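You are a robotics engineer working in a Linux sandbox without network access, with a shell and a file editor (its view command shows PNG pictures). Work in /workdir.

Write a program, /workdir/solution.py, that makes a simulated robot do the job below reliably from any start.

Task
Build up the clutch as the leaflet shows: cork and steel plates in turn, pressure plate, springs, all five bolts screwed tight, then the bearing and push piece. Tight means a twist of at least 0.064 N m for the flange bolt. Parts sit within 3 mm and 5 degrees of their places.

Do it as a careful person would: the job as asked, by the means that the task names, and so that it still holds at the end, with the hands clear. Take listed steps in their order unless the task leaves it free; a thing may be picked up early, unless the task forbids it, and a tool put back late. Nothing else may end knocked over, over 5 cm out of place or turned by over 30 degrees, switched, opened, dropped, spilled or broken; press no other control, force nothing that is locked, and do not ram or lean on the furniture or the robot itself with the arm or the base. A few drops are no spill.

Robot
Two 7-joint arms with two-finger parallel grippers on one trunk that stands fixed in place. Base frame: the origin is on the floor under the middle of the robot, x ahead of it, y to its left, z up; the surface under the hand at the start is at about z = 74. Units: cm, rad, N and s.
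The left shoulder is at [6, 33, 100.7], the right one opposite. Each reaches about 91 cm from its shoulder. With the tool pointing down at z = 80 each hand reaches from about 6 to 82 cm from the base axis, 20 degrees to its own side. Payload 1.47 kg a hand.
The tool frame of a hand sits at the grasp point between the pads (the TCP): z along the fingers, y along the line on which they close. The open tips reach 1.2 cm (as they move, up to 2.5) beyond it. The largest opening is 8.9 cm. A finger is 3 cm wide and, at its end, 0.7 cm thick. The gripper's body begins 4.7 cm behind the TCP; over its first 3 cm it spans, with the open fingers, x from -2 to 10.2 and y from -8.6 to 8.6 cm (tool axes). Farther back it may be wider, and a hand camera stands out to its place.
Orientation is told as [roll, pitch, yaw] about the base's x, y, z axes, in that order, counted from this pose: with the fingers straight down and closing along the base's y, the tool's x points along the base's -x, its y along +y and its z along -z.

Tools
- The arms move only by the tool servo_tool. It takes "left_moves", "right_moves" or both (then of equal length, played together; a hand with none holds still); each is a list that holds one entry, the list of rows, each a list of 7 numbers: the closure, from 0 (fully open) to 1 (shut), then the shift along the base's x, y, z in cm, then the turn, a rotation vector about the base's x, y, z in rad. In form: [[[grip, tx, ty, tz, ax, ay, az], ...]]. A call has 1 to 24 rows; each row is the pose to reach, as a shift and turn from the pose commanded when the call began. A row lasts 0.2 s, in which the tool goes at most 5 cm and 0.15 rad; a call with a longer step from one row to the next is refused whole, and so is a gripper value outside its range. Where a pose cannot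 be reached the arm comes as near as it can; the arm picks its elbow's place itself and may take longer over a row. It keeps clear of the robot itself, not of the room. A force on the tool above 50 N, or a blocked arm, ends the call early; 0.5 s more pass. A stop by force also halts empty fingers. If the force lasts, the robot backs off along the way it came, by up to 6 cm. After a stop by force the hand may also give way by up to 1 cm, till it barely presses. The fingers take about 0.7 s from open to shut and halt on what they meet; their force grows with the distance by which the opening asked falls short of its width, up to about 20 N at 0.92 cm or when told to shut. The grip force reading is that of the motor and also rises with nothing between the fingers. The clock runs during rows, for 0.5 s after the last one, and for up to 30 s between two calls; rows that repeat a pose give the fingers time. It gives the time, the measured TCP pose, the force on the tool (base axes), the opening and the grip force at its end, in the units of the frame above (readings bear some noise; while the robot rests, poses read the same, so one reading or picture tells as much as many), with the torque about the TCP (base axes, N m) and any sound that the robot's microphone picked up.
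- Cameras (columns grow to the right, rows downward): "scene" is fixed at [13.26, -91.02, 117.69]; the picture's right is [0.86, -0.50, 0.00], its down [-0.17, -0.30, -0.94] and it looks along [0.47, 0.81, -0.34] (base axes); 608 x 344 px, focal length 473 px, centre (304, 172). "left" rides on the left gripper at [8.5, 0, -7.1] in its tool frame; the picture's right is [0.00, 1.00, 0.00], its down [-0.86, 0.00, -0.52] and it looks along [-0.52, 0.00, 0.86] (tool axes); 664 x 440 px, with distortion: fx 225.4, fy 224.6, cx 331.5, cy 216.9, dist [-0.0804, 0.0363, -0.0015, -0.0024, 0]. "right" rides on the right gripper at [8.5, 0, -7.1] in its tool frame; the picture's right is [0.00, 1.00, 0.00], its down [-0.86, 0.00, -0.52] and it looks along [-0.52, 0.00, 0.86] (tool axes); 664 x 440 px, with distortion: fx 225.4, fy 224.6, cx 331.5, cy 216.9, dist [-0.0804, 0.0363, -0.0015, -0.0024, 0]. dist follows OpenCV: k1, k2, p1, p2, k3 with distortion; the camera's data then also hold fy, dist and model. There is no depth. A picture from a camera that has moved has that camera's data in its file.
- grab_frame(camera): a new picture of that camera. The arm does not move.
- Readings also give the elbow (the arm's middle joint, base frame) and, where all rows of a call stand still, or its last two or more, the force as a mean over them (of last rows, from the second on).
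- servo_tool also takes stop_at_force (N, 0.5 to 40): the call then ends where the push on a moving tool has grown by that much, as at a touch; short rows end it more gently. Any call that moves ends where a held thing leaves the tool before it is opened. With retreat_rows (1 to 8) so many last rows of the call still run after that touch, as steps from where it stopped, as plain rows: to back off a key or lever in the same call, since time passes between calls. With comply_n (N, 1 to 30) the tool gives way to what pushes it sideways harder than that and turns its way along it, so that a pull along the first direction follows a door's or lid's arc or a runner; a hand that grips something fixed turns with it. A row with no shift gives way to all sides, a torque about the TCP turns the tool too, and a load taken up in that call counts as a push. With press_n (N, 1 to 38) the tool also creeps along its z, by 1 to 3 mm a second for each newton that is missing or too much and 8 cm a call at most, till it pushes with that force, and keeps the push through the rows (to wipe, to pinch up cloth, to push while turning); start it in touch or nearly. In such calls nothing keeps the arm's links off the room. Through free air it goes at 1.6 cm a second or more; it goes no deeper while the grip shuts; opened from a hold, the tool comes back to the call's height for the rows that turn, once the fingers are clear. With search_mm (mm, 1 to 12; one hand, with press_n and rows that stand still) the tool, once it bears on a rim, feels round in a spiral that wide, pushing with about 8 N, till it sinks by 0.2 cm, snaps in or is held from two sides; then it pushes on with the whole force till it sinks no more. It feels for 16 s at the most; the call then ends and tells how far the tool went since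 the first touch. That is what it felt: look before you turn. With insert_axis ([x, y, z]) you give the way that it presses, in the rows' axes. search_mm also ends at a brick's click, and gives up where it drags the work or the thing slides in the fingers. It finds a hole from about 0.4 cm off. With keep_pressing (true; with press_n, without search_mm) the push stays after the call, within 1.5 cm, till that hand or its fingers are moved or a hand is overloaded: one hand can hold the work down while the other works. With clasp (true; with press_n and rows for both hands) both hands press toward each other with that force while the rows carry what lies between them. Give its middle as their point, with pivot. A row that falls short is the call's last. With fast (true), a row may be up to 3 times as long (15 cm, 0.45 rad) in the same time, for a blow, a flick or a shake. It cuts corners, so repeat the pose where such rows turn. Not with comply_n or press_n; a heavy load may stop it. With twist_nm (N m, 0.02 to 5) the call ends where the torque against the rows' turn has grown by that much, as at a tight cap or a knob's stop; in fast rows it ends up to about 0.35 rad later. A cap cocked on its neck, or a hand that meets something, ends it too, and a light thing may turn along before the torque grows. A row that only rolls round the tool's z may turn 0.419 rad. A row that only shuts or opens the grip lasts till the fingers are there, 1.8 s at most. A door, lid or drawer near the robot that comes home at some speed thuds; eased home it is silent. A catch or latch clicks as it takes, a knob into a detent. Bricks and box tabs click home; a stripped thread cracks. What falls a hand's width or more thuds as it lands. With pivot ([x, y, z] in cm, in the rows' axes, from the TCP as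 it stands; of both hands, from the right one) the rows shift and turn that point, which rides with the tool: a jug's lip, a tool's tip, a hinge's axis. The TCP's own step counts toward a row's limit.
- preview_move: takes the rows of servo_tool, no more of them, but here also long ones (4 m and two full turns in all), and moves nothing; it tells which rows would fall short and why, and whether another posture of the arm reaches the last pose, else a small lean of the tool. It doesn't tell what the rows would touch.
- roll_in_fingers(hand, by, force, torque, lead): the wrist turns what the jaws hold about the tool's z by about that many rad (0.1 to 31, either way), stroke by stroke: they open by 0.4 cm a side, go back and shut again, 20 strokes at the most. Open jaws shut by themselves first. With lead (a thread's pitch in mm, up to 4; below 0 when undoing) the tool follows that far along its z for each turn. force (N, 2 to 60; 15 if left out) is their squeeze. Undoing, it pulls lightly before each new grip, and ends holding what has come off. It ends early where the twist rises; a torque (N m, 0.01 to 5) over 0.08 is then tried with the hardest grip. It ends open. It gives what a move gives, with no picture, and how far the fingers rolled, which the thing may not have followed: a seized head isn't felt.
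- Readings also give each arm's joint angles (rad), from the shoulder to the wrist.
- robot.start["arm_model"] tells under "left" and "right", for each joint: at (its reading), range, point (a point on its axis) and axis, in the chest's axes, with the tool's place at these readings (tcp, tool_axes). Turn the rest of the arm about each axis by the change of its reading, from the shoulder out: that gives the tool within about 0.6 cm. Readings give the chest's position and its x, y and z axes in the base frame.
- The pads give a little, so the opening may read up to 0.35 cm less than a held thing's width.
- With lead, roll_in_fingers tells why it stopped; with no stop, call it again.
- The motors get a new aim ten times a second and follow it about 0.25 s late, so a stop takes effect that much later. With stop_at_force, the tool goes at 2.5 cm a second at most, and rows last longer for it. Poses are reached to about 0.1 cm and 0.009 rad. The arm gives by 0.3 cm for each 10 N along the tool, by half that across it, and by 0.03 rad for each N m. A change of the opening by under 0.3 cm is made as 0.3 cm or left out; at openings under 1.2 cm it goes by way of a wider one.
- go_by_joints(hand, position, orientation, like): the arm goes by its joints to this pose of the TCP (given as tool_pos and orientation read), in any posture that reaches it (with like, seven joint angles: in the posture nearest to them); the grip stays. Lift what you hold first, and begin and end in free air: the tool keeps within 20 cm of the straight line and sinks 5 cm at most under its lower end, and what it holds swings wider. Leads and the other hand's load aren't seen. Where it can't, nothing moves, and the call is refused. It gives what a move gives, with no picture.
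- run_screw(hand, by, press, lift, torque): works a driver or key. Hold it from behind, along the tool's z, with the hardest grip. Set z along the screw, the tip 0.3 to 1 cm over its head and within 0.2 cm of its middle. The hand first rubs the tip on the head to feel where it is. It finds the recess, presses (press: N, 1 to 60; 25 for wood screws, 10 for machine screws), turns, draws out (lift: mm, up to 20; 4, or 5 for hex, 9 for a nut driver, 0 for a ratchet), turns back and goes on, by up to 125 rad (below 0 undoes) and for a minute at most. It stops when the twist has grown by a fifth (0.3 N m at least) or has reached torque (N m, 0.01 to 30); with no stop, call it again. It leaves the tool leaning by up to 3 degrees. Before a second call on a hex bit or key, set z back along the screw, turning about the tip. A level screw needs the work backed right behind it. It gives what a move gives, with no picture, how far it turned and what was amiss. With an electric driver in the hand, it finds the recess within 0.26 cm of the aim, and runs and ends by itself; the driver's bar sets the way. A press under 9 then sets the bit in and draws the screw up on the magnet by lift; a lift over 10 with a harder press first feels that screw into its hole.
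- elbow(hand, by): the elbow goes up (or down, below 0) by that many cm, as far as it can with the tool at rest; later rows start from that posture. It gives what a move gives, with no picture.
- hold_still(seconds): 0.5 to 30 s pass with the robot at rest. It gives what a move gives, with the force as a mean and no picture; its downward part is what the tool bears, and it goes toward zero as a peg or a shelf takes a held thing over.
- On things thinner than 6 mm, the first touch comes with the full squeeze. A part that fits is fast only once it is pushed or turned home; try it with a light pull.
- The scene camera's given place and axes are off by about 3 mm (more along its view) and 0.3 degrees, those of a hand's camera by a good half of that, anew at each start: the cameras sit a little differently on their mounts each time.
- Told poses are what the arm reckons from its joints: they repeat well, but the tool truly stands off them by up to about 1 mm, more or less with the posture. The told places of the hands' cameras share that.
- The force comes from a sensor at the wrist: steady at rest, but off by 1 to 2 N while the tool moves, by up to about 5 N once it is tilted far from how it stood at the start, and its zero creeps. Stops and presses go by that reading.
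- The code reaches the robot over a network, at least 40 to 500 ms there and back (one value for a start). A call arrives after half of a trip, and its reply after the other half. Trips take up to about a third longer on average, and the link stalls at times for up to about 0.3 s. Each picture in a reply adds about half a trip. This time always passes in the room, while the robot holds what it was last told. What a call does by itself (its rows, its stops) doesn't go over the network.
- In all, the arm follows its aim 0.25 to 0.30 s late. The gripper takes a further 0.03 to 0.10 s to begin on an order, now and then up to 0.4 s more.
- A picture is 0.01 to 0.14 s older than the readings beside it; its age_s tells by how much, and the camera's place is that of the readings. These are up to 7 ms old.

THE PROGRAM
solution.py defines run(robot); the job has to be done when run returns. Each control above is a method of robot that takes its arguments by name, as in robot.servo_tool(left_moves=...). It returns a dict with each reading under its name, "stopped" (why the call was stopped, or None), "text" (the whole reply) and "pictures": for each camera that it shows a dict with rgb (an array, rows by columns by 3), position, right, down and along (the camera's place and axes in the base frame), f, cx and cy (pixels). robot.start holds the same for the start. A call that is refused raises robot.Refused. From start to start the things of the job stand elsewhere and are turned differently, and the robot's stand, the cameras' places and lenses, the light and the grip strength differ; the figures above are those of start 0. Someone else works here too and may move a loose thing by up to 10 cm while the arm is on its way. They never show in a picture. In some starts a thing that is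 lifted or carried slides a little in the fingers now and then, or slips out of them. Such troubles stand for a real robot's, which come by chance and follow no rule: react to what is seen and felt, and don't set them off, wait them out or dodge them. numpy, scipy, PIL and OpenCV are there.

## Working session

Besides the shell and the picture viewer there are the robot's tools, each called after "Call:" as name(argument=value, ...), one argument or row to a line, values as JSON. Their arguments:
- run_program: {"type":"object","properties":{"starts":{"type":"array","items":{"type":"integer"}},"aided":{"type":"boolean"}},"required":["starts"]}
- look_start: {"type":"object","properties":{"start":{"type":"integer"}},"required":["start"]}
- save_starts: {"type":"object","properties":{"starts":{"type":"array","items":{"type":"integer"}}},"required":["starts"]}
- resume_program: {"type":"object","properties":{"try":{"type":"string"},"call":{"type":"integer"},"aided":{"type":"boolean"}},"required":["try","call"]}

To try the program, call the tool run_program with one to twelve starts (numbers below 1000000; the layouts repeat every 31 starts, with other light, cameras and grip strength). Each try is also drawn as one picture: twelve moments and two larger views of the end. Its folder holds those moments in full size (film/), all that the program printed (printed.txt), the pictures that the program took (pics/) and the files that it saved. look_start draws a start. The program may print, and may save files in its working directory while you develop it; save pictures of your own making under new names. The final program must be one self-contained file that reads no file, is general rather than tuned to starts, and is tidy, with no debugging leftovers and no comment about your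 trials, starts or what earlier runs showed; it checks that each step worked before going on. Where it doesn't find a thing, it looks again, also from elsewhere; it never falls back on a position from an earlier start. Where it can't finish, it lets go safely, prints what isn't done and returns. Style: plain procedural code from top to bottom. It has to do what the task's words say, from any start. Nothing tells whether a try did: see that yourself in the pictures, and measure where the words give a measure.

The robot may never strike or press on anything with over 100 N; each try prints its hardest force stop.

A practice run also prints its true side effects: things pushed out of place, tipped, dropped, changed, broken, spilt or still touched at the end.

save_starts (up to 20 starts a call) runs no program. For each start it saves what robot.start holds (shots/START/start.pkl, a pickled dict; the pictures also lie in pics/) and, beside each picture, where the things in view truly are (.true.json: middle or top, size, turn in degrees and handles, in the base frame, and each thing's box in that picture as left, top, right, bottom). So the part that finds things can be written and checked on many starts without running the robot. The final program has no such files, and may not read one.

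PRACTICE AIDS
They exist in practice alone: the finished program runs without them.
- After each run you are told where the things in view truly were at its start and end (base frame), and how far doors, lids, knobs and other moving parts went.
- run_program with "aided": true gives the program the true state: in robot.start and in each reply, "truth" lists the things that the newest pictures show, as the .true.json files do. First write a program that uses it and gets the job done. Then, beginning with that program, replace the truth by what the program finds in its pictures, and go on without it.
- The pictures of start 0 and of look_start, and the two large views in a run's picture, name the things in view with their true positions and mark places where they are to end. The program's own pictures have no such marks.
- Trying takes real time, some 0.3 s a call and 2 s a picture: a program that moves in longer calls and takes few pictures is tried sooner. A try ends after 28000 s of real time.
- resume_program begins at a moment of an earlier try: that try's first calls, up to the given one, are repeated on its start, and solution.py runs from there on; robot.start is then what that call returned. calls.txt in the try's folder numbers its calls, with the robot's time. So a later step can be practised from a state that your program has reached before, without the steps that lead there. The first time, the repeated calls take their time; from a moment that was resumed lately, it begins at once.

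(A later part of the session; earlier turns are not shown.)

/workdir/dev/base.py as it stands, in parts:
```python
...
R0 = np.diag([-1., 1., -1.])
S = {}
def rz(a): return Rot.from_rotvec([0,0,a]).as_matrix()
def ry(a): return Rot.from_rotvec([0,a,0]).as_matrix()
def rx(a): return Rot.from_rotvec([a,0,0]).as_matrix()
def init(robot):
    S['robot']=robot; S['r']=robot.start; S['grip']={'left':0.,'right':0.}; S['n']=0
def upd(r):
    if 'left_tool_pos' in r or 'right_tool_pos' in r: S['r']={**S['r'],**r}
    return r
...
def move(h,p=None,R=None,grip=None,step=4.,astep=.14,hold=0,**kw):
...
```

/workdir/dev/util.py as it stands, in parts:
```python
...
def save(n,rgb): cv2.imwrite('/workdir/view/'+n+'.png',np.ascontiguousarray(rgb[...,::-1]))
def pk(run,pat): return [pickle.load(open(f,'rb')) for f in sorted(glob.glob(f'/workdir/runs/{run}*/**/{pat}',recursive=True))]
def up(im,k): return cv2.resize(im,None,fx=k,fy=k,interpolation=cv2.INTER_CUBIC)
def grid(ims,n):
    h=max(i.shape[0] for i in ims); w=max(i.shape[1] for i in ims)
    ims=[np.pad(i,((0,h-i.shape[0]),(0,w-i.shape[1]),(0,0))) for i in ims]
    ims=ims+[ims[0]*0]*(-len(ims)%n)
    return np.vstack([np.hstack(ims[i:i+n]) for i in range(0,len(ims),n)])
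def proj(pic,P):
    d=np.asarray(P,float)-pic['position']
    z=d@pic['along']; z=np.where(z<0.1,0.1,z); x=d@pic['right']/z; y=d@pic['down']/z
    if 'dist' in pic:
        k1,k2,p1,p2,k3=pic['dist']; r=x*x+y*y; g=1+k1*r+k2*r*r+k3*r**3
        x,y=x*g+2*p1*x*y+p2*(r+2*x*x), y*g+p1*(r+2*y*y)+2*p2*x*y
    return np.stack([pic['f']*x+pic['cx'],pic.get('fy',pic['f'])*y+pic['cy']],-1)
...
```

```bash
cd /workdir; ls -d runs/*; cat runs/005*/printed.txt | cut -c1-250 | grep -v '^stopped' | head -90
```

```text
runs/002_start1
runs/004_start0
runs/005_start0
table 1 0.0 [38.03, -15.02, 76.49] [0.2, 0.1, 0.3]
3 [38.01, -15.02, 76.48] [-1.1, -0.9, 4.5]
time: 10.9
left_tool_pos: [39.98, 35.04, 106.99]
left_orientation: [0.0, 0.0, 0.0]
left_contact_force: [-0.2, -0.1, 0.1]
left_mean force: [-0.16, 0.0, 0.03]
left_ft_torque: [0.01, -0.02, 0.01]
left_finger_gap: 8.88
left_gripper_force: 0.0
left_joint angles: [0.641, -0.564, -0.522, 2.183, -0.272, 1.4
10 [38.02, -15.01, 76.48] [-2.4, -1.7, 9.2]
time: 13.1
left_tool_pos: [39.97, 35.04, 106.99]
left_orientation: [0.0, 0.0, 0.0]
left_contact_force: [0.0, 0.0, 0.1]
left_mean force: [-0.16, 0.0, 0.06]
left_ft_torque: [0.0, 0.0, 0.0]
left_finger_gap: 8.88
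left_gripper_force: 0.1
left_joint angles: [0.641, -0.564, -0.522, 2.183, -0.272, 1.464, -2
20 [38.02, -15.0, 76.47] [-6.4, -4.4, 21.4]
time: 15.3
left_tool_pos: [39.95, 35.04, 107.0]
left_orientation: [0.0, 0.0, 0.0]
left_contact_force: [-0.1, 0.1, 0.0]
left_mean force: [-0.14, -0.01, 0.01]
left_ft_torque: [-0.01, -0.01, 0.01]
left_finger_gap: 8.88
left_gripper_force: 0.0
left_joint angles: [0.641, -0.564, -0.522, 2.183, -0.272, 1.
table 0.8 1.8 [38.02, -14.95, 76.57] [0.1, -0.1, 0.3]
table 0.6 3.6 [37.98, -14.96, 76.48] [-0.2, -0.3, 1.6]
table 0.4 5.28 [38.02, -14.97, 76.28] [-0.1, -0.1, 0.2]
table 0 8.88 [38.05, -14.96, 75.28] [0.2, 0.1, 0.7]
touch post 1 0.0 [59.32, -0.03, 85.12] [-0.3, -0.4, 0.9]
touch hub 1 0.0 [53.38, -2.5, 85.47] [0.0, 0.0, 0.1]
touch wall 1 0.0 [52.22, -4.17, 88.35] [-0.1, -0.3, 0.0]
touch boss 1 0.0 [71.53, -18.99, 79.71] [0.2, -0.2, 0.6]
touch pp 1 0.0 [71.49, -23.7, 78.28] [0.0, -0.2, 0.3]
touch holder 1 0.0 [69.01, -8.02, 77.9] [-0.2, -0.1, 0.4]
touch bolt 1 0.0 [69.05, -4.15, 79.1] [-0.3, 0.1, 0.9]
cal [ 49.7 -36.7  84.6] [ 49.82 -36.66  84.59] None
cal [ 51.1 -35.3  84.6] [ 51.03 -35.29  84.65] None
cal [ 52.5 -36.5  84.6] [ 52.46 -36.49  84.74] None
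cal [ 51.1 -38.1  84.6] [ 51.06 -38.08  84.66] None
cal [ 53.8 -36.7  93.2] [ 53.75 -36.95  93.09] None
cal [ 54.4 -36.7  82.2] [ 54.06 -37.12  89.27] None
side [45.4  0.  85.8] [ 53.02 -33.1   91.62] None
side [49.3 -3.9 86. ] [49.35 -3.83 86.05] None
bolt [46.  -3.  79.4] [45.98 -3.07 79.36] None
bolt [44.5 -2.4 79.6] [44.43 -2.35 79.54] None
bolt [44.5 -6.  80.8] [44.43 -5.93 80.87] None
pp [ 66.8 -19.   81.8] [ 66.78 -19.01  81.81] None
pp [ 72.2 -19.   81.7] [ 68.27 -19.    91.84] None
push [64.7 -8.4 80.5] [64.68 -8.37 80.55] None
push [69.2 -3.9 81. ] [65.33 -7.66 91.73] None
spring [46.5 16.  79.4] [46.56 16.09 79.47] None
bearing [45.9 30.4 79.4] [45.82 30.36 79.43] None
spring [56.5 19.3 81. ] [56.34 19.25 80.96] None
```

```bash
cd /workdir/dev; python3 -c "
from util import *
g=lambda im:(255*(im/255.)**0.7).astype(np.uint8)
P=[p['pic'] for p in pk('005','p*.pkl')]
print(len(P))
def crop(i,c,r=45,k=4.4):
    u=proj(P[i],c).astype(int); return up(g(P[i]['rgb'][u[1]-r:u[1]+r,u[0]-r:u[0]+r])[::-1,::-1],k)
save('a',grid([crop(8,[44.5,-3,75]),crop(9,[44.5,-3,75]),crop(10,[44.5,-3,75]),crop(13,[65.7,-7.5,75.2]),crop(13,[69,-4,76]),crop(15,[45.1,16,74.7]),crop(16,[44.4,30.4,74.5]),crop(17,[56.6,19.3,75.6])],4))
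save('b',grid([crop(7,[56.5,0,79],100,4),crop(11,[71.5,-19,75],100,4)],2))
"; grep -n "" ../runs/005*/calls.txt | tail -3

```

```text
18
133:133 253.0 s servo_tool
134:134 254.7 s servo_tool
135:135 255.0 s grab_frame
```

View /workdir/view/a.png

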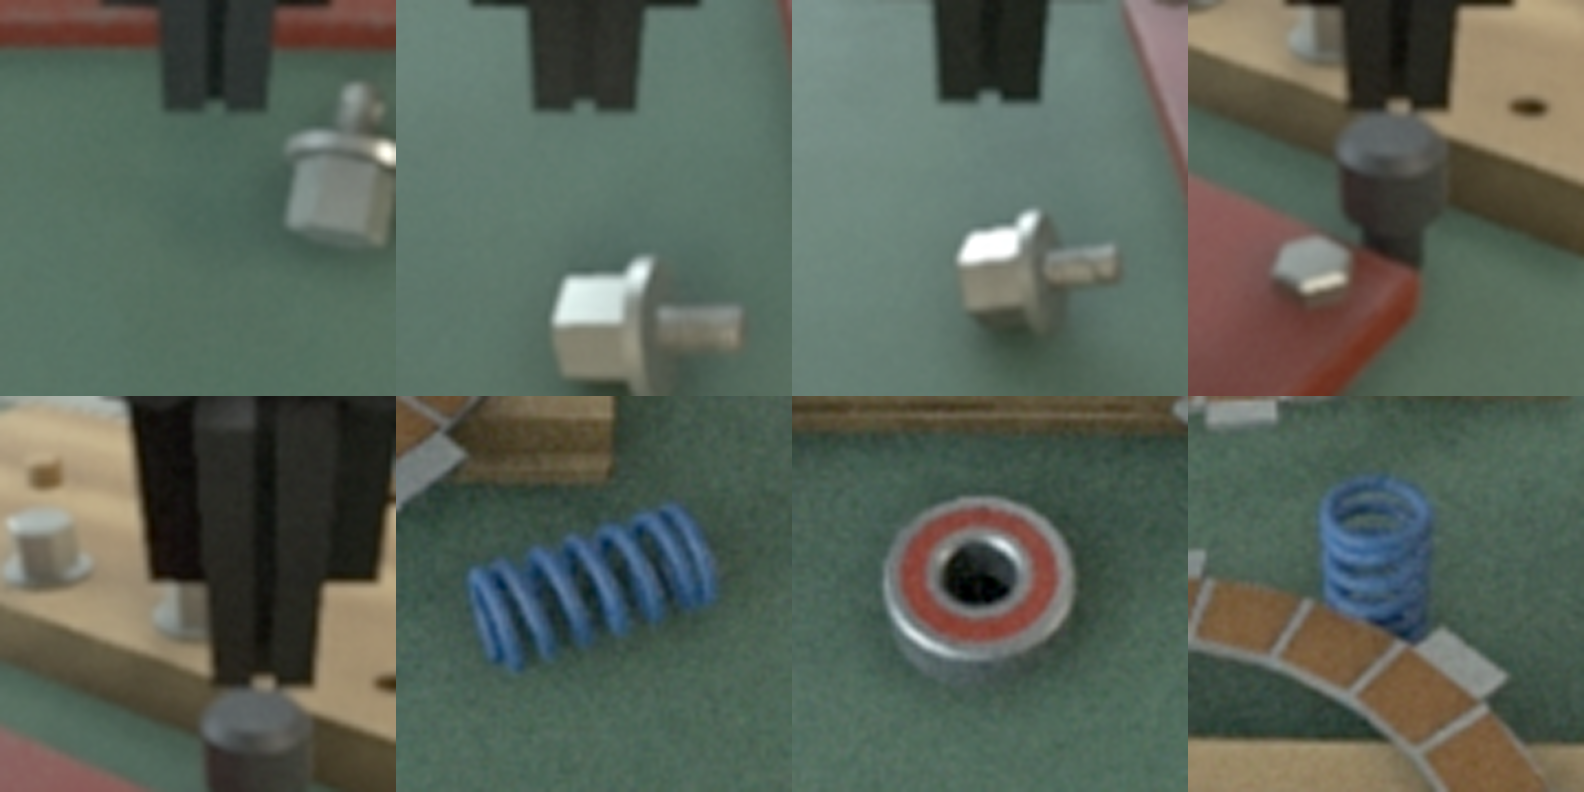

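View /workdir/view/b.png

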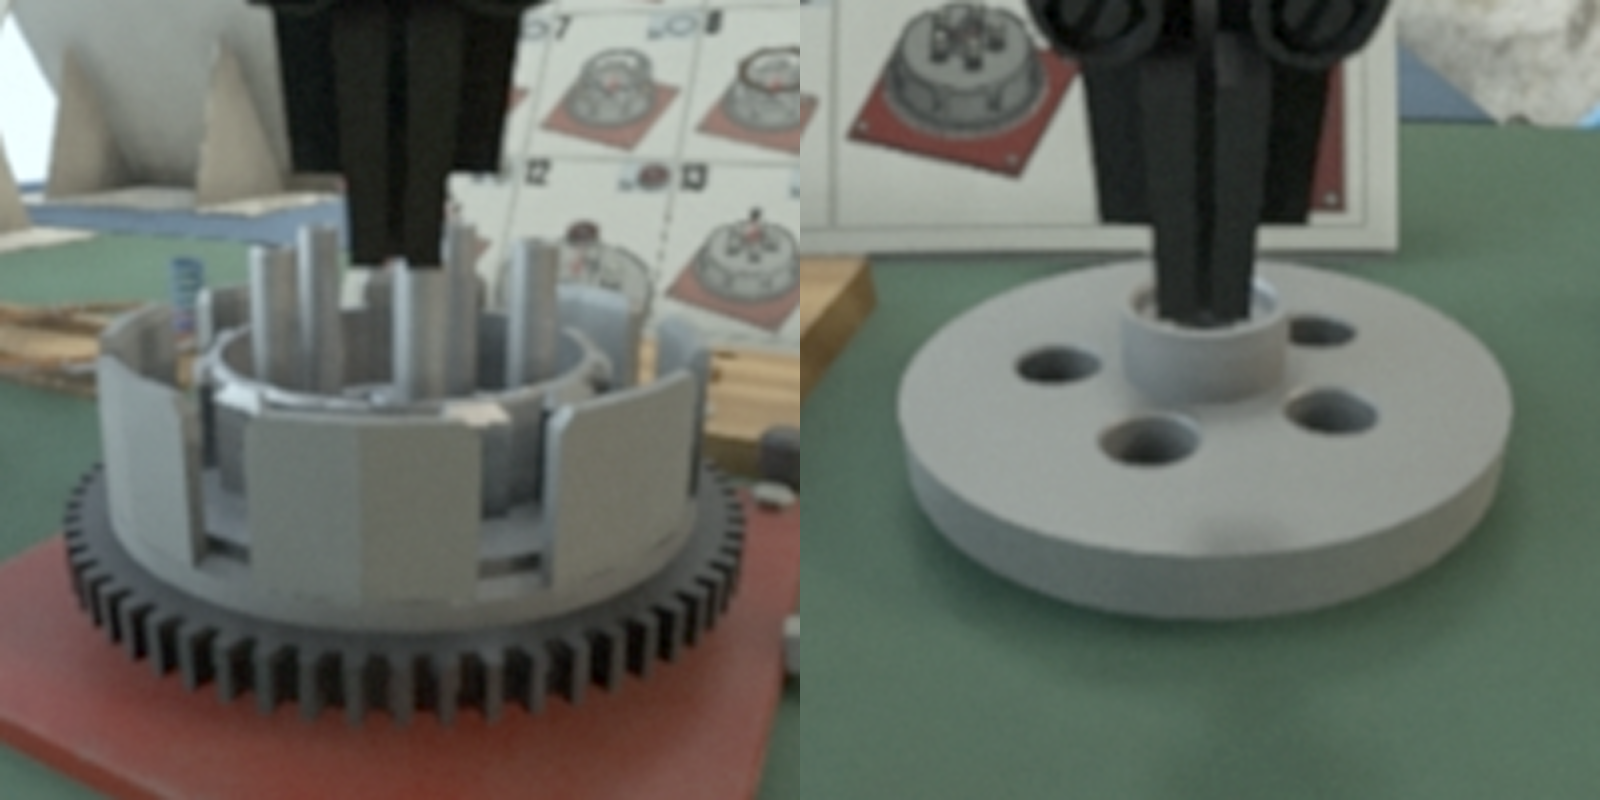

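```bash
cd /workdir
cat > dev/kin.py <<'EOF'
class Arm:
    def __init__(s,m,chest):
        s.at=np.array(m['at']); s.rng=np.array(m['range']); s.pt=np.array(m['point'])+chest
        s.ax=np.array(m['axis']); s.ax/=np.linalg.norm(s.ax,axis=1,keepdims=True)
        s.tcp=np.array(m['tcp'])+chest; s.R=np.array(m['tool_axes']).T
    def fk(s,q):
        R=np.eye(3); t=np.zeros(3); P=[];A=[]
        for i in range(7):
            p=R@s.pt[i]+t; a=R@s.ax[i]; P.append(p);A.append(a)
            Q=cv2.Rodrigues(a*(q[i]-s.at[i]))[0]; R=Q@R; t=Q@(t-p)+p
        return R@s.tcp+t,R@s.R,np.array(P),np.array(A)
    def ik(s,p,R,q0,pref=None,it=80):
        q=np.array(q0,float)
        for k in range(it):
            x,Q,P,A=s.fk(q)
            e=np.r_[(p-x)/30,Rot.from_matrix(R@Q.T).as_rotvec()]
            J=np.vstack([np.cross(A,x-P).T/30,A.T]); Ji=J.T@np.linalg.inv(J@J.T+1e-4*np.eye(6))
            dq=Ji@e
            if pref is not None and k<it-15: dq+=(np.eye(7)-Ji@J)@(pref-q)*.3
            q=np.clip(q+dq*min(1,.4/max(1e-9,abs(dq).max())),s.rng[:,0],s.rng[:,1])
        return q,np.linalg.norm(e)
EOF
cat dev/base.py dev/kin.py > solution.py; cat >> solution.py <<'EOF'
def run(robot):
    init(robot)
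    h='right'
    A=Arm(robot.start['arm_model'][h],np.array(robot.start['chest position']))
    def st(n,r):
        upd(r); q=r[h+'_joint angles']
        print(n,r['time'],r[h+'_tool_pos'],r[h+'_orientation'],q,r[h+'_elbow'],r['stopped'],'fk',A.fk(q)[0].round(2))
    t=time.time()
    r=robot.preview_move(right_moves=[[[0,40,0,-20,0,0,0]]]); print(r['text'],{k:v for k,v in r.items() if k not in('text','pictures')})
    r=robot.preview_move(right_moves=[[[0,0,0,0,0,0,1.5]]]); print(r['text'])
    r=robot.preview_move(right_moves=[[[0,0,0,0,0,0,-3.0]]]); print(r['text'])
    q=S['r'][h+'_joint angles']
    for p,o in (([50,-30,92],[0,0,-1.57]),([50,-30,92],[0,0,1.57]),([76,-33,90],[0,0,1.57]),([50,-10,92],[0,0,-1.57])):
        R=Rot.from_euler('xyz',o).as_matrix()@R0
        try: st('gbj',robot.go_by_joints(hand=h,position=p,orientation=o))
        except robot.Refused as e: print('refused',e)
    for k in range(4): st('fine',move(h,[50,-10,92],rz(-1.57)@R0))
    for k in range(4): st('fine',move(h,[50.1,-10.1,91.9],rz(-1.56)@R0))
    st('still',robot.hold_still(seconds=1))
    st('servo',move(h,[45,-40,92],rz(-1.57)@R0,step=5))
    st('still',robot.hold_still(seconds=1))
    st('servo',move(h,[79,-33,84],rz(-1.57)@R0,step=5))
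    st('servo',move(h,[50,-10,92],rz(-1.57)@R0,step=5))
    st('fast',move(h,[45,-40,92],rz(-3.57)@R0,step=10,astep=.4,fast=True))
    st('still',robot.hold_still(seconds=1))
    st('servo',move(h,[55,-15,95],rz(-1.57)@R0,step=5))
    st('tilt',move(h,[55,-15,95],rx(1.1)@rz(-1.57)@R0,step=5))
    st('servo',move(h,[55,-15,95],rz(-1.57)@R0,step=5))
    st('servo',move(h,[55,-15,95],rz(-.2)@R0,step=5))
    st('tilt',move(h,[55,-15,95],ry(-1.1)@rz(-.2)@R0,step=5))
    st('servo',move(h,[55,-15,95],rz(-.2)@R0,step=5))
    st('servo',move(h,[55,-15,95],rz(1.2)@R0,step=5))
    print(S['r']['text'][-400:])
EOF
```

```text
(no output)
```

Call:
run_program(
  starts=[0,31,62,93],
)

```text
start 0: the program ran to its end; ended at 60 s after 29 calls; force stops 0; side effects: none; picture: runs/006_start0/film.png
truly, at the start (base frame, cm): cork friction plate middle [50.9, 22.6, 75.5], turned -91.0 degrees; steel clutch plate middle [50.8, -20.7, 75.5], turned -78.0 degrees; cork friction plate middle [51.1, 38.6, 75.5], turned -65.0 degrees; steel clutch plate middle [51.1, -36.7, 75.5], turned -56.0 degrees; cork friction plate middle [66.9, 22.4, 75.5], turned -39.0 degrees; steel clutch plate middle [74.4, -37.2, 75.5], turned -37.0 degrees; cork friction plate middle [67.1, 38.4, 75.5], turned -13.0 degrees; pressure plate middle [71.5, -19.0, 75.6], turned -73.0 degrees; clutch spring middle [69.4, 17.7, 77.3], turned 104.0 degrees; clutch spring middle [52.5, -22.0, 76.1], turned -119.0 degrees; clutch spring middle [56.6, 19.3, 75.6], turned -111.0 degrees; clutch spring middle [45.1, 16.0, 74.7], turned -158.0 degrees; clutch spring middle [50.1, -21.8, 75.2], turned 91.0 degrees; release bearing middle [44.4, 30.4, 74.5], turned 103.0 degrees; push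 piece middle [65.7, -7.5, 75.2], turned -9.0 degrees; flange bolt middle [49.9, 9.5, 74.9], turned 118.0 degrees
truly, at the end (base frame, cm): cork friction plate middle [50.9, 22.6, 75.5], turned -91.0 degrees; steel clutch plate middle [50.8, -20.7, 75.5], turned -78.0 degrees; cork friction plate middle [51.1, 38.6, 75.5], turned -65.0 degrees; steel clutch plate middle [51.1, -36.7, 75.5], turned -56.0 degrees; cork friction plate middle [66.9, 22.4, 75.5], turned -39.0 degrees; steel clutch plate middle [74.4, -37.2, 75.5], turned -37.0 degrees; cork friction plate middle [67.1, 38.4, 75.5], turned -13.0 degrees; pressure plate middle [71.5, -19.0, 75.6], turned -73.0 degrees; clutch spring middle [69.4, 17.7, 77.3], turned 104.0 degrees; clutch spring middle [52.5, -22.0, 76.1], turned -119.0 degrees; clutch spring middle [56.6, 19.3, 75.6], turned -111.0 degrees; clutch spring middle [45.1, 16.0, 74.7], turned -158.0 degrees; clutch spring middle [50.1, -21.8, 75.2], turned 91.0 degrees; release bearing middle [44.4, 30.4, 74.5], turned 103.0 degrees; push piece middle [65.7, -7.5, 75.2], turned -9.0 degrees; flange bolt middle [49.9, 9.5, 74.9], turned 118.0 degrees
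vo 26.5 [44.94, -40.03, 92.08] [0.002, 0.002, -1.567] [-0.141, -0.19, -0.037, 2.386, -0.005, 0.944, -1.749] [5.62, -33.1, 130.5] None fk [ 44.94 -40.    92.03]
still 28.4 [44.95, -40.02, 92.08] [0.002, 0.0, -1.569] [-0.141, -0.19, -0.035, 2.386, -0.009, 0.944, -1.745] [5.62, -33.1, 130.5] None fk [ 44.94 -39.98  92.03]
servo 31.1 [77.98, -33.26, 84.21] [0.0, 0.0, -1.569] [-0.009, 1.258, 0.023, 0.415, -0.021, 1.468, -1.571] [35.53, -33.1, 104.72] None fk [ 77.98 -33.28  84.28]
servo 34.6 [49.98, -10.03, 92.01] [0.002, 0.0, -1.569] [0.332, 0.134, 0.157, 2.019, -0.026, 0.986, -1.072] [14.31, -29.29, 128.98] None fk [49.99 -9.95 92.1 ]
fast 36.6 [44.99, -40.12, 91.95] [-0.005, 0.0, 2.709] [-0.052, -0.188, -0.126, 2.386, -0.023, 0.941, 0.269] [5.59, -33.61, 130.49] None fk [ 44.98 -40.07  91.92]
still 38.4 [45.05, -39.98, 91.97] [-0.002, 0.002, 2.714] [-0.051, -0.187, -0.124, 2.384, -0.026, 0.941, 0.272] [5.59, -33.61, 130.49] None fk [ 45.06 -40.02  91.96]
servo 43.0 [55.0, -15.0, 95.04] [-0.002, -0.004, -1.574] [0.243, 0.19, 0.119, 1.857, -0.028, 1.098, -1.194] [16.22, -29.79, 128.52] None fk [ 55.   -14.98  95.03]
tilt 45.5 [54.93, -14.95, 95.04] [0.021, 1.105, -1.552] [-0.136, 0.257, 0.103, 2.054, 1.175, 1.271, -2.265] [18.4, -34.22, 127.69] None fk [ 54.92 -14.93  95.02]
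servo 47.9 [55.07, -15.13, 94.96] [-0.002, 0.0, -1.576] [0.23, 0.19, 0.127, 1.859, -0.026, 1.096, -1.197] [16.2, -29.9, 128.49] None fk [ 55.06 -15.19  94.97]
servo 50.7 [54.89, -14.89, 94.96] [0.002, -0.004, -0.194] [0.124, 0.188, 0.25, 1.868, -0.052, 1.089, -2.555] [16.22, -30.4, 128.49] None fk [ 54.83 -14.82  94.96]
tilt 53.2 [55.0, -15.0, 95.01] [0.377, -1.056, -0.426] [0.016, -0.086, 0.393, 2.435, -2.199, 0.429, -0.464] [8.28, -31.01, 130.3] None fk [ 55.   -14.99  95.  ]
servo 55.8 [55.05, -15.0, 95.05] [-0.002, -0.002, -0.199] [0.108, 0.195, 0.264, 1.857, -0.059, 1.096, -2.548] [16.41, -30.48, 128.5] None fk [ 55.07 -14.99  95.05]
servo 59.5 [55.02, -14.89, 94.93] [0.0, -0.002, 1.068] [-0.618, 1.567, 2.056, 1.745, -1.477, 2.046, -3.06] [32.6, -46.2, 103.21] None fk [ 55.02 -14.89  94.97]
gles: [-0.618, 1.567, 2.056, 1.745, -1.477, 2.046, -3.06]
right_elbow: [32.6, -46.2, 103.21]
right hand out of reach, approached as far as the arm can: row 10 (row 10: joint 7 at its end (1 is at the shoulder); short by 0.0 cm and 0.14 rad)
right joints allow a turn about the tool's z of: [6.109, 0.0]
chest position: [0.0, 0.0, 100.7]
chest axes: [[1.0, 0.0, 0.0], [0.0, 1.0, 0.0], [0.0, 0.0, 1.0]]

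start 31: the program ran to its end; ended at 53 s after 29 calls; force stops 0; side effects: none; picture: runs/006_start31/film.png
truly, at the start (base frame, cm): cork friction plate middle [50.9, 22.6, 75.5], turned -91.0 degrees; steel clutch plate middle [50.8, -20.7, 75.5], turned -78.0 degrees; cork friction plate middle [51.1, 38.6, 75.5], turned -65.0 degrees; steel clutch plate middle [51.1, -36.7, 75.5], turned -56.0 degrees; cork friction plate middle [66.9, 22.4, 75.5], turned -39.0 degrees; steel clutch plate middle [74.4, -37.2, 75.5], turned -37.0 degrees; cork friction plate middle [67.1, 38.4, 75.5], turned -13.0 degrees; pressure plate middle [71.5, -19.0, 75.6], turned -73.0 degrees; clutch spring middle [69.4, 17.7, 77.3], turned 104.0 degrees; clutch spring middle [52.5, -22.0, 76.1], turned -119.0 degrees; clutch spring middle [56.6, 19.3, 75.6], turned -111.0 degrees; clutch spring middle [45.1, 16.0, 74.7], turned -158.0 degrees; clutch spring middle [50.1, -21.8, 75.2], turned 91.0 degrees; release bearing middle [44.4, 30.4, 74.5], turned 103.0 degrees; push piece middle [65.7, -7.5, 75.2], turned -9.0 degrees; flange bolt middle [49.9, 9.5, 74.9], turned 118.0 degrees
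truly, at the end (base frame, cm): cork friction plate middle [50.9, 22.6, 75.5], turned -91.0 degrees; steel clutch plate middle [50.8, -20.7, 75.5], turned -78.0 degrees; cork friction plate middle [51.1, 38.6, 75.5], turned -65.0 degrees; steel clutch plate middle [51.1, -36.7, 75.5], turned -56.0 degrees; cork friction plate middle [66.9, 22.4, 75.5], turned -39.0 degrees; steel clutch plate middle [74.4, -37.2, 75.5], turned -37.0 degrees; cork friction plate middle [67.1, 38.4, 75.5], turned -13.0 degrees; pressure plate middle [71.5, -19.0, 75.6], turned -73.0 degrees; clutch spring middle [69.4, 17.7, 77.3], turned 104.0 degrees; clutch spring middle [52.5, -22.0, 76.1], turned -119.0 degrees; clutch spring middle [56.6, 19.3, 75.6], turned -111.0 degrees; clutch spring middle [45.1, 16.0, 74.7], turned -158.0 degrees; clutch spring middle [50.1, -21.8, 75.2], turned 91.0 degrees; release bearing middle [44.4, 30.4, 74.5], turned 103.0 degrees; push piece middle [65.7, -7.5, 75.2], turned -9.0 degrees; flange bolt middle [49.9, 9.5, 74.9], turned 118.0 degrees
5.05, -40.01, 91.98] [0.0, -0.002, -1.576] [-2.012, 0.555, 1.948, 2.349, -0.586, 1.094, -1.276] [4.49, -47.6, 126.6] None fk [ 45.07 -40.    91.99]
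still 24.3 [45.04, -40.01, 91.97] [0.0, -0.002, -1.576] [-2.012, 0.555, 1.948, 2.349, -0.586, 1.094, -1.276] [4.49, -47.6, 126.6] None fk [ 45.07 -40.    91.99]
servo 27.0 [77.88, -33.19, 84.26] [0.0, 0.005, -1.567] [-0.145, 1.311, 0.756, 0.405, -0.721, 1.529, -1.447] [35.49, -33.69, 104.52] None fk [ 77.89 -33.26  84.25]
servo 29.5 [49.96, -10.08, 91.97] [0.004, -0.002, -1.569] [-0.698, 0.415, 1.304, 2.002, -0.464, 1.07, -0.754] [19.31, -37.48, 126.9] None fk [ 49.97 -10.1   91.98]
fast 31.5 [45.02, -39.99, 92.06] [-0.005, -0.002, 2.709] [-2.175, 0.412, 2.065, 2.365, -0.419, 1.019, 0.588] [4.39, -43.4, 128.59] None fk [ 45.03 -40.01  92.1 ]
still 33.1 [45.04, -39.92, 92.07] [-0.001, -0.002, 2.71] [-2.169, 0.407, 2.063, 2.363, -0.417, 1.021, 0.588] [4.6, -43.3, 128.6] None fk [ 45.04 -39.89  92.05]
servo 37.5 [54.94, -15.06, 95.06] [-0.007, 0.0, -1.569] [-0.744, 0.517, 1.302, 1.829, -0.531, 1.22, -0.85] [20.98, -39.92, 125.5] None fk [ 54.95 -15.11  95.07]
tilt 40.5 [55.02, -15.01, 94.87] [0.002, 1.103, -1.569] [-1.267, 1.262, 1.529, 2.14, -0.243, 0.735, -1.339] [19.41, -58.08, 109.41] None fk [ 54.99 -15.02  94.85]
servo 42.8 [54.99, -15.05, 94.96] [0.004, -0.002, -1.574] [-0.742, 0.496, 1.288, 1.841, -0.517, 1.197, -0.853] [20.6, -39.6, 125.78] None fk [ 55.02 -15.11  94.98]
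servo 45.4 [54.99, -14.92, 95.09] [0.0, 0.002, -0.19] [-0.803, 0.756, 1.499, 1.805, -0.775, 1.353, -2.072] [23.91, -43.99, 121.79] None fk [ 55.   -14.95  95.05]
tilt 47.6 [55.02, -15.03, 94.92] [0.384, -1.061, -0.435] [-1.358, 0.393, 1.84, 2.499, -2.175, 0.761, -0.756] [13.0, -41.59, 128.28] None fk [ 55.05 -15.03  94.97]
servo 49.8 [55.01, -14.93, 95.05] [0.005, 0.002, -0.199] [-0.803, 0.695, 1.457, 1.815, -0.714, 1.307, -2.101] [23.11, -43.2, 122.81] None fk [ 55.06 -15.02  95.04]
servo 52.5 [55.0, -15.06, 94.97] [-0.002, -0.004, 1.066] [-0.623, 1.569, 2.058, 1.751, -1.478, 2.046, -3.06] [32.48, -46.31, 103.19] None fk [ 54.98 -15.03  94.99]
 [-0.623, 1.569, 2.058, 1.751, -1.478, 2.046, -3.06]
right_elbow: [32.48, -46.31, 103.19]
right hand out of reach, approached as far as the arm can: row 10 (row 10: joint 7 at its end (1 is at the shoulder); short by 0.0 cm and 0.14 rad)
right joints allow a turn about the tool's z of: [6.109, 0.0]
chest position: [-0.0, -0.02, 100.7]
chest axes: [[1.0, 0.0, 0.0], [0.0, 1.0, 0.0], [0.0, 0.0, 1.0]]

start 62: the program ran to its end; ended at 61 s after 29 calls; force stops 0; side effects: none; picture: runs/006_start62/film.png
truly, at the start (base frame, cm): cork friction plate middle [50.9, 22.6, 75.5], turned -91.0 degrees; steel clutch plate middle [50.8, -20.7, 75.5], turned -78.0 degrees; cork friction plate middle [51.1, 38.6, 75.5], turned -65.0 degrees; steel clutch plate middle [51.1, -36.7, 75.5], turned -56.0 degrees; cork friction plate middle [66.9, 22.4, 75.5], turned -39.0 degrees; steel clutch plate middle [74.4, -37.2, 75.5], turned -37.0 degrees; cork friction plate middle [67.1, 38.4, 75.5], turned -13.0 degrees; pressure plate middle [71.5, -19.0, 75.6], turned -73.0 degrees; clutch spring middle [69.4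, 17.7, 77.3], turned 104.0 degrees; clutch spring middle [52.5, -22.0, 76.1], turned -119.0 degrees; clutch spring middle [56.6, 19.3, 75.6], turned -111.0 degrees; clutch spring middle [45.1, 16.0, 74.7], turned -158.0 degrees; clutch spring middle [50.1, -21.8, 75.2], turned 91.0 degrees; release bearing middle [44.4, 30.4, 74.5], turned 103.0 degrees; push piece middle [65.7, -7.5, 75.2], turned -9.0 degrees; flange bolt middle [49.9, 9.5, 74.9], turned 118.0 degrees
truly, at the end (base frame, cm): cork friction plate middle [50.9, 22.6, 75.5], turned -91.0 degrees; steel clutch plate middle [50.8, -20.7, 75.5], turned -78.0 degrees; cork friction plate middle [51.1, 38.6, 75.5], turned -65.0 degrees; steel clutch plate middle [51.1, -36.7, 75.5], turned -56.0 degrees; cork friction plate middle [66.9, 22.4, 75.5], turned -39.0 degrees; steel clutch plate middle [74.4, -37.2, 75.5], turned -37.0 degrees; cork friction plate middle [67.1, 38.4, 75.5], turned -13.0 degrees; pressure plate middle [71.5, -19.0, 75.6], turned -73.0 degrees; clutch spring middle [69.4, 17.7, 77.3], turned 104.0 degrees; clutch spring middle [52.5, -22.0, 76.1], turned -119.0 degrees; clutch spring middle [56.6, 19.3, 75.6], turned -111.0 degrees; clutch spring middle [45.1, 16.0, 74.7], turned -158.0 degrees; clutch spring middle [50.1, -21.8, 75.2], turned 91.0 degrees; release bearing middle [44.4, 30.4, 74.5], turned 103.0 degrees; push piece middle [65.7, -7.5, 75.2], turned -9.0 degrees; flange bolt middle [49.9, 9.5, 74.9], turned 118.0 degrees
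45.01, -40.01, 91.97] [-0.002, 0.0, -1.566] [-2.012, 0.552, 1.948, 2.347, -0.579, 1.094, -1.29] [4.51, -47.5, 126.69] None fk [ 45.09 -39.93  92.05]
still 29.0 [45.02, -40.0, 91.97] [-0.002, 0.002, -1.573] [-2.014, 0.552, 1.948, 2.349, -0.579, 1.094, -1.286] [4.51, -47.5, 126.69] None fk [ 45.01 -39.97  91.98]
servo 32.0 [77.92, -33.14, 84.27] [0.002, -0.003, -1.562] [-0.143, 1.312, 0.775, 0.405, -0.747, 1.531, -1.443] [35.49, -33.59, 104.51] None fk [ 77.95 -33.09  84.37]
servo 35.6 [50.1, -10.04, 92.09] [0.0, 0.0, -1.575] [-0.702, 0.44, 1.316, 1.99, -0.483, 1.087, -0.738] [19.71, -37.9, 126.71] None fk [ 50.1  -10.08  92.06]
fast 37.6 [44.94, -40.1, 91.92] [-0.002, 0.003, 2.707] [-2.166, 0.419, 2.056, 2.37, -0.436, 1.018, 0.602] [4.4, -43.61, 128.49] None fk [ 44.94 -40.11  91.92]
still 39.5 [45.02, -40.08, 91.92] [-0.002, 0.002, 2.712] [-2.162, 0.417, 2.053, 2.368, -0.435, 1.018, 0.597] [4.51, -43.61, 128.51] None fk [ 45.   -40.09  91.91]
servo 43.4 [54.93, -14.93, 94.94] [0.002, -0.004, -1.571] [-0.752, 0.531, 1.321, 1.836, -0.553, 1.216, -0.831] [21.1, -40.19, 125.3] None fk [ 54.91 -14.84  94.96]
tilt 45.9 [54.97, -15.0, 95.17] [0.01, 1.105, -1.559] [-1.269, 1.285, 1.541, 2.136, -0.274, 0.745, -1.316] [19.41, -58.27, 108.79] None fk [ 55.01 -15.03  95.2 ]
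servo 49.2 [54.93, -15.03, 94.79] [0.002, -0.004, -1.572] [-0.747, 0.517, 1.304, 1.841, -0.539, 1.206, -0.84] [20.89, -39.89, 125.49] None fk [ 54.93 -15.02  94.79]
servo 52.1 [55.02, -15.01, 95.04] [0.0, 0.002, -0.201] [-0.806, 0.775, 1.513, 1.805, -0.794, 1.365, -2.053] [24.11, -44.31, 121.39] None fk [ 54.98 -14.97  95.04]
tilt 54.6 [55.0, -15.05, 95.0] [0.374, -1.061, -0.426] [-1.342, 0.431, 1.833, 2.505, -2.169, 0.792, -0.791] [13.4, -42.59, 127.9] None fk [ 54.97 -15.02  95.03]
servo 57.3 [54.99, -14.91, 94.98] [0.002, 0.002, -0.195] [-0.801, 0.716, 1.471, 1.813, -0.737, 1.323, -2.089] [23.42, -43.4, 122.51] None fk [ 54.97 -14.91  94.99]
servo 60.4 [55.0, -15.05, 95.03] [0.004, -0.003, 1.068] [-0.616, 1.578, 2.066, 1.744, -1.482, 2.056, -3.061] [32.6, -46.19, 102.99] None fk [ 55.   -14.99  95.  ]
: [-0.616, 1.578, 2.066, 1.744, -1.482, 2.056, -3.061]
right_elbow: [32.6, -46.19, 102.99]
right hand out of reach, approached as far as the arm can: row 10 (row 10: joint 7 at its end (1 is at the shoulder); short by 0.0 cm and 0.14 rad)
right joints allow a turn about the tool's z of: [6.109, 0.0]
chest position: [0.0, -0.0, 100.72]
chest axes: [[1.0, 0.0, 0.0], [0.0, 1.0, 0.0], [0.0, 0.0, 1.0]]

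start 93: the program ran to its end; ended at 59 s after 29 calls; force stops 0; side effects: none; picture: runs/006_start93/film.png
truly, at the start (base frame, cm): cork friction plate middle [50.9, 22.6, 75.5], turned -91.0 degrees; steel clutch plate middle [50.8, -20.7, 75.5], turned -78.0 degrees; cork friction plate middle [51.1, 38.6, 75.5], turned -65.0 degrees; steel clutch plate middle [51.1, -36.7, 75.5], turned -56.0 degrees; cork friction plate middle [66.9, 22.4, 75.5], turned -39.0 degrees; steel clutch plate middle [74.4, -37.2, 75.5], turned -37.0 degrees; cork friction plate middle [67.1, 38.4, 75.5], turned -13.0 degrees; pressure plate middle [71.5, -19.0, 75.6], turned -73.0 degrees; clutch spring middle [69.4, 17.7, 77.3], turned 104.0 degrees; clutch spring middle [52.5, -22.0, 76.1], turned -119.0 degrees; clutch spring middle [56.6, 19.3, 75.6], turned -111.0 degrees; clutch spring middle [45.1, 16.0, 74.7], turned -158.0 degrees; clutch spring middle [50.1, -21.8, 75.2], turned 91.0 degrees; release bearing middle [44.4, 30.4, 74.5], turned 103.0 degrees; push piece middle [65.7, -7.5, 75.2], turned -9.0 degrees; flange bolt middle [49.9, 9.5, 74.9], turned 118.0 degrees
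truly, at the end (base frame, cm): cork friction plate middle [50.9, 22.6, 75.5], turned -91.0 degrees; steel clutch plate middle [50.8, -20.7, 75.5], turned -78.0 degrees; cork friction plate middle [51.1, 38.6, 75.5], turned -65.0 degrees; steel clutch plate middle [51.1, -36.7, 75.5], turned -56.0 degrees; cork friction plate middle [66.9, 22.4, 75.5], turned -39.0 degrees; steel clutch plate middle [74.4, -37.2, 75.5], turned -37.0 degrees; cork friction plate middle [67.1, 38.4, 75.5], turned -13.0 degrees; pressure plate middle [71.5, -19.0, 75.6], turned -73.0 degrees; clutch spring middle [69.4, 17.7, 77.3], turned 104.0 degrees; clutch spring middle [52.5, -22.0, 76.1], turned -119.0 degrees; clutch spring middle [56.6, 19.3, 75.6], turned -111.0 degrees; clutch spring middle [45.1, 16.0, 74.7], turned -158.0 degrees; clutch spring middle [50.1, -21.8, 75.2], turned 91.0 degrees; release bearing middle [44.4, 30.4, 74.5], turned 103.0 degrees; push piece middle [65.7, -7.5, 75.2], turned -9.0 degrees; flange bolt middle [49.9, 9.5, 74.9], turned 118.0 degrees
5.15, -39.91, 91.98] [-0.003, 0.005, -1.571] [-2.005, 0.548, 1.941, 2.342, -0.572, 1.096, -1.29] [4.69, -47.4, 126.68] None fk [ 45.15 -39.92  92.01]
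still 28.0 [45.14, -39.91, 91.98] [-0.003, 0.005, -1.571] [-2.005, 0.548, 1.941, 2.342, -0.572, 1.094, -1.29] [4.69, -47.4, 126.68] None fk [ 45.2  -39.9   92.03]
servo 31.4 [77.83, -33.33, 84.22] [0.0, -0.005, -1.571] [-0.15, 1.286, 0.696, 0.447, -0.67, 1.508, -1.44] [35.4, -33.99, 105.1] None fk [ 77.84 -33.4   84.24]
servo 34.3 [50.02, -10.06, 92.02] [0.002, 0.003, -1.571] [-0.597, 0.305, 1.159, 2.011, -0.325, 1.026, -0.853] [17.71, -35.09, 128.0] None fk [ 50.03 -10.11  92.01]
fast 36.9 [45.04, -39.77, 91.98] [-0.002, -0.002, 2.712] [-1.162, -0.321, 0.942, 2.374, 0.312, 0.986, 0.005] [7.39, -25.5, 129.49] None fk [ 45.01 -39.8   91.95]
still 38.7 [45.07, -39.74, 92.0] [-0.002, -0.002, 2.714] [-1.162, -0.319, 0.942, 2.372, 0.312, 0.986, 0.007] [7.39, -25.5, 129.49] None fk [ 45.08 -39.78  91.98]
servo 43.3 [54.97, -15.11, 94.97] [-0.002, 0.002, -1.571] [-0.661, 0.396, 1.155, 1.848, -0.394, 1.157, -0.942] [19.4, -37.39, 126.92] None fk [ 54.97 -15.09  95.  ]
tilt 45.8 [54.97, -15.02, 95.05] [0.012, 1.1, -1.559] [-1.258, 1.068, 1.485, 2.147, 0.049, 0.717, -1.548] [18.91, -56.0, 114.41] None fk [ 54.98 -15.04  95.06]
servo 48.3 [55.03, -15.03, 95.02] [0.002, 0.005, -1.572] [-0.658, 0.393, 1.148, 1.848, -0.387, 1.15, -0.944] [19.39, -37.31, 126.99] None fk [ 55.09 -15.08  95.02]
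servo 51.2 [54.98, -15.01, 94.99] [0.0, -0.004, -0.202] [-0.78, 0.597, 1.382, 1.829, -0.625, 1.251, -2.155] [21.9, -41.51, 124.42] None fk [ 55.01 -15.    94.97]
tilt 53.7 [54.95, -15.07, 94.91] [0.379, -1.063, -0.427] [-1.593, 0.201, 2.042, 2.477, -2.178, 0.604, -0.625] [10.6, -36.62, 129.88] None fk [ 54.89 -14.99  94.85]
servo 56.1 [55.05, -14.89, 95.09] [-0.002, 0.005, -0.196] [-0.71, 0.478, 1.25, 1.827, -0.485, 1.201, -2.253] [20.59, -39.02, 126.01] None fk [ 55.06 -14.92  95.11]
servo 59.1 [54.98, -15.07, 94.99] [0.0, -0.003, 1.07] [-0.614, 1.587, 2.073, 1.747, -1.491, 2.065, -3.061] [32.61, -46.1, 102.8] None fk [ 55.   -15.1   94.95]
: [-0.614, 1.587, 2.073, 1.747, -1.491, 2.065, -3.061]
right_elbow: [32.61, -46.1, 102.8]
right hand out of reach, approached as far as the arm can: row 10 (row 10: joint 7 at its end (1 is at the shoulder); short by 0.0 cm and 0.14 rad)
right joints allow a turn about the tool's z of: [6.109, 0.0]
chest position: [-0.0, -0.01, 100.7]
chest axes: [[1.0, 0.0, 0.0], [0.0, 1.0, 0.0], [0.0, 0.0, 1.0]]
```

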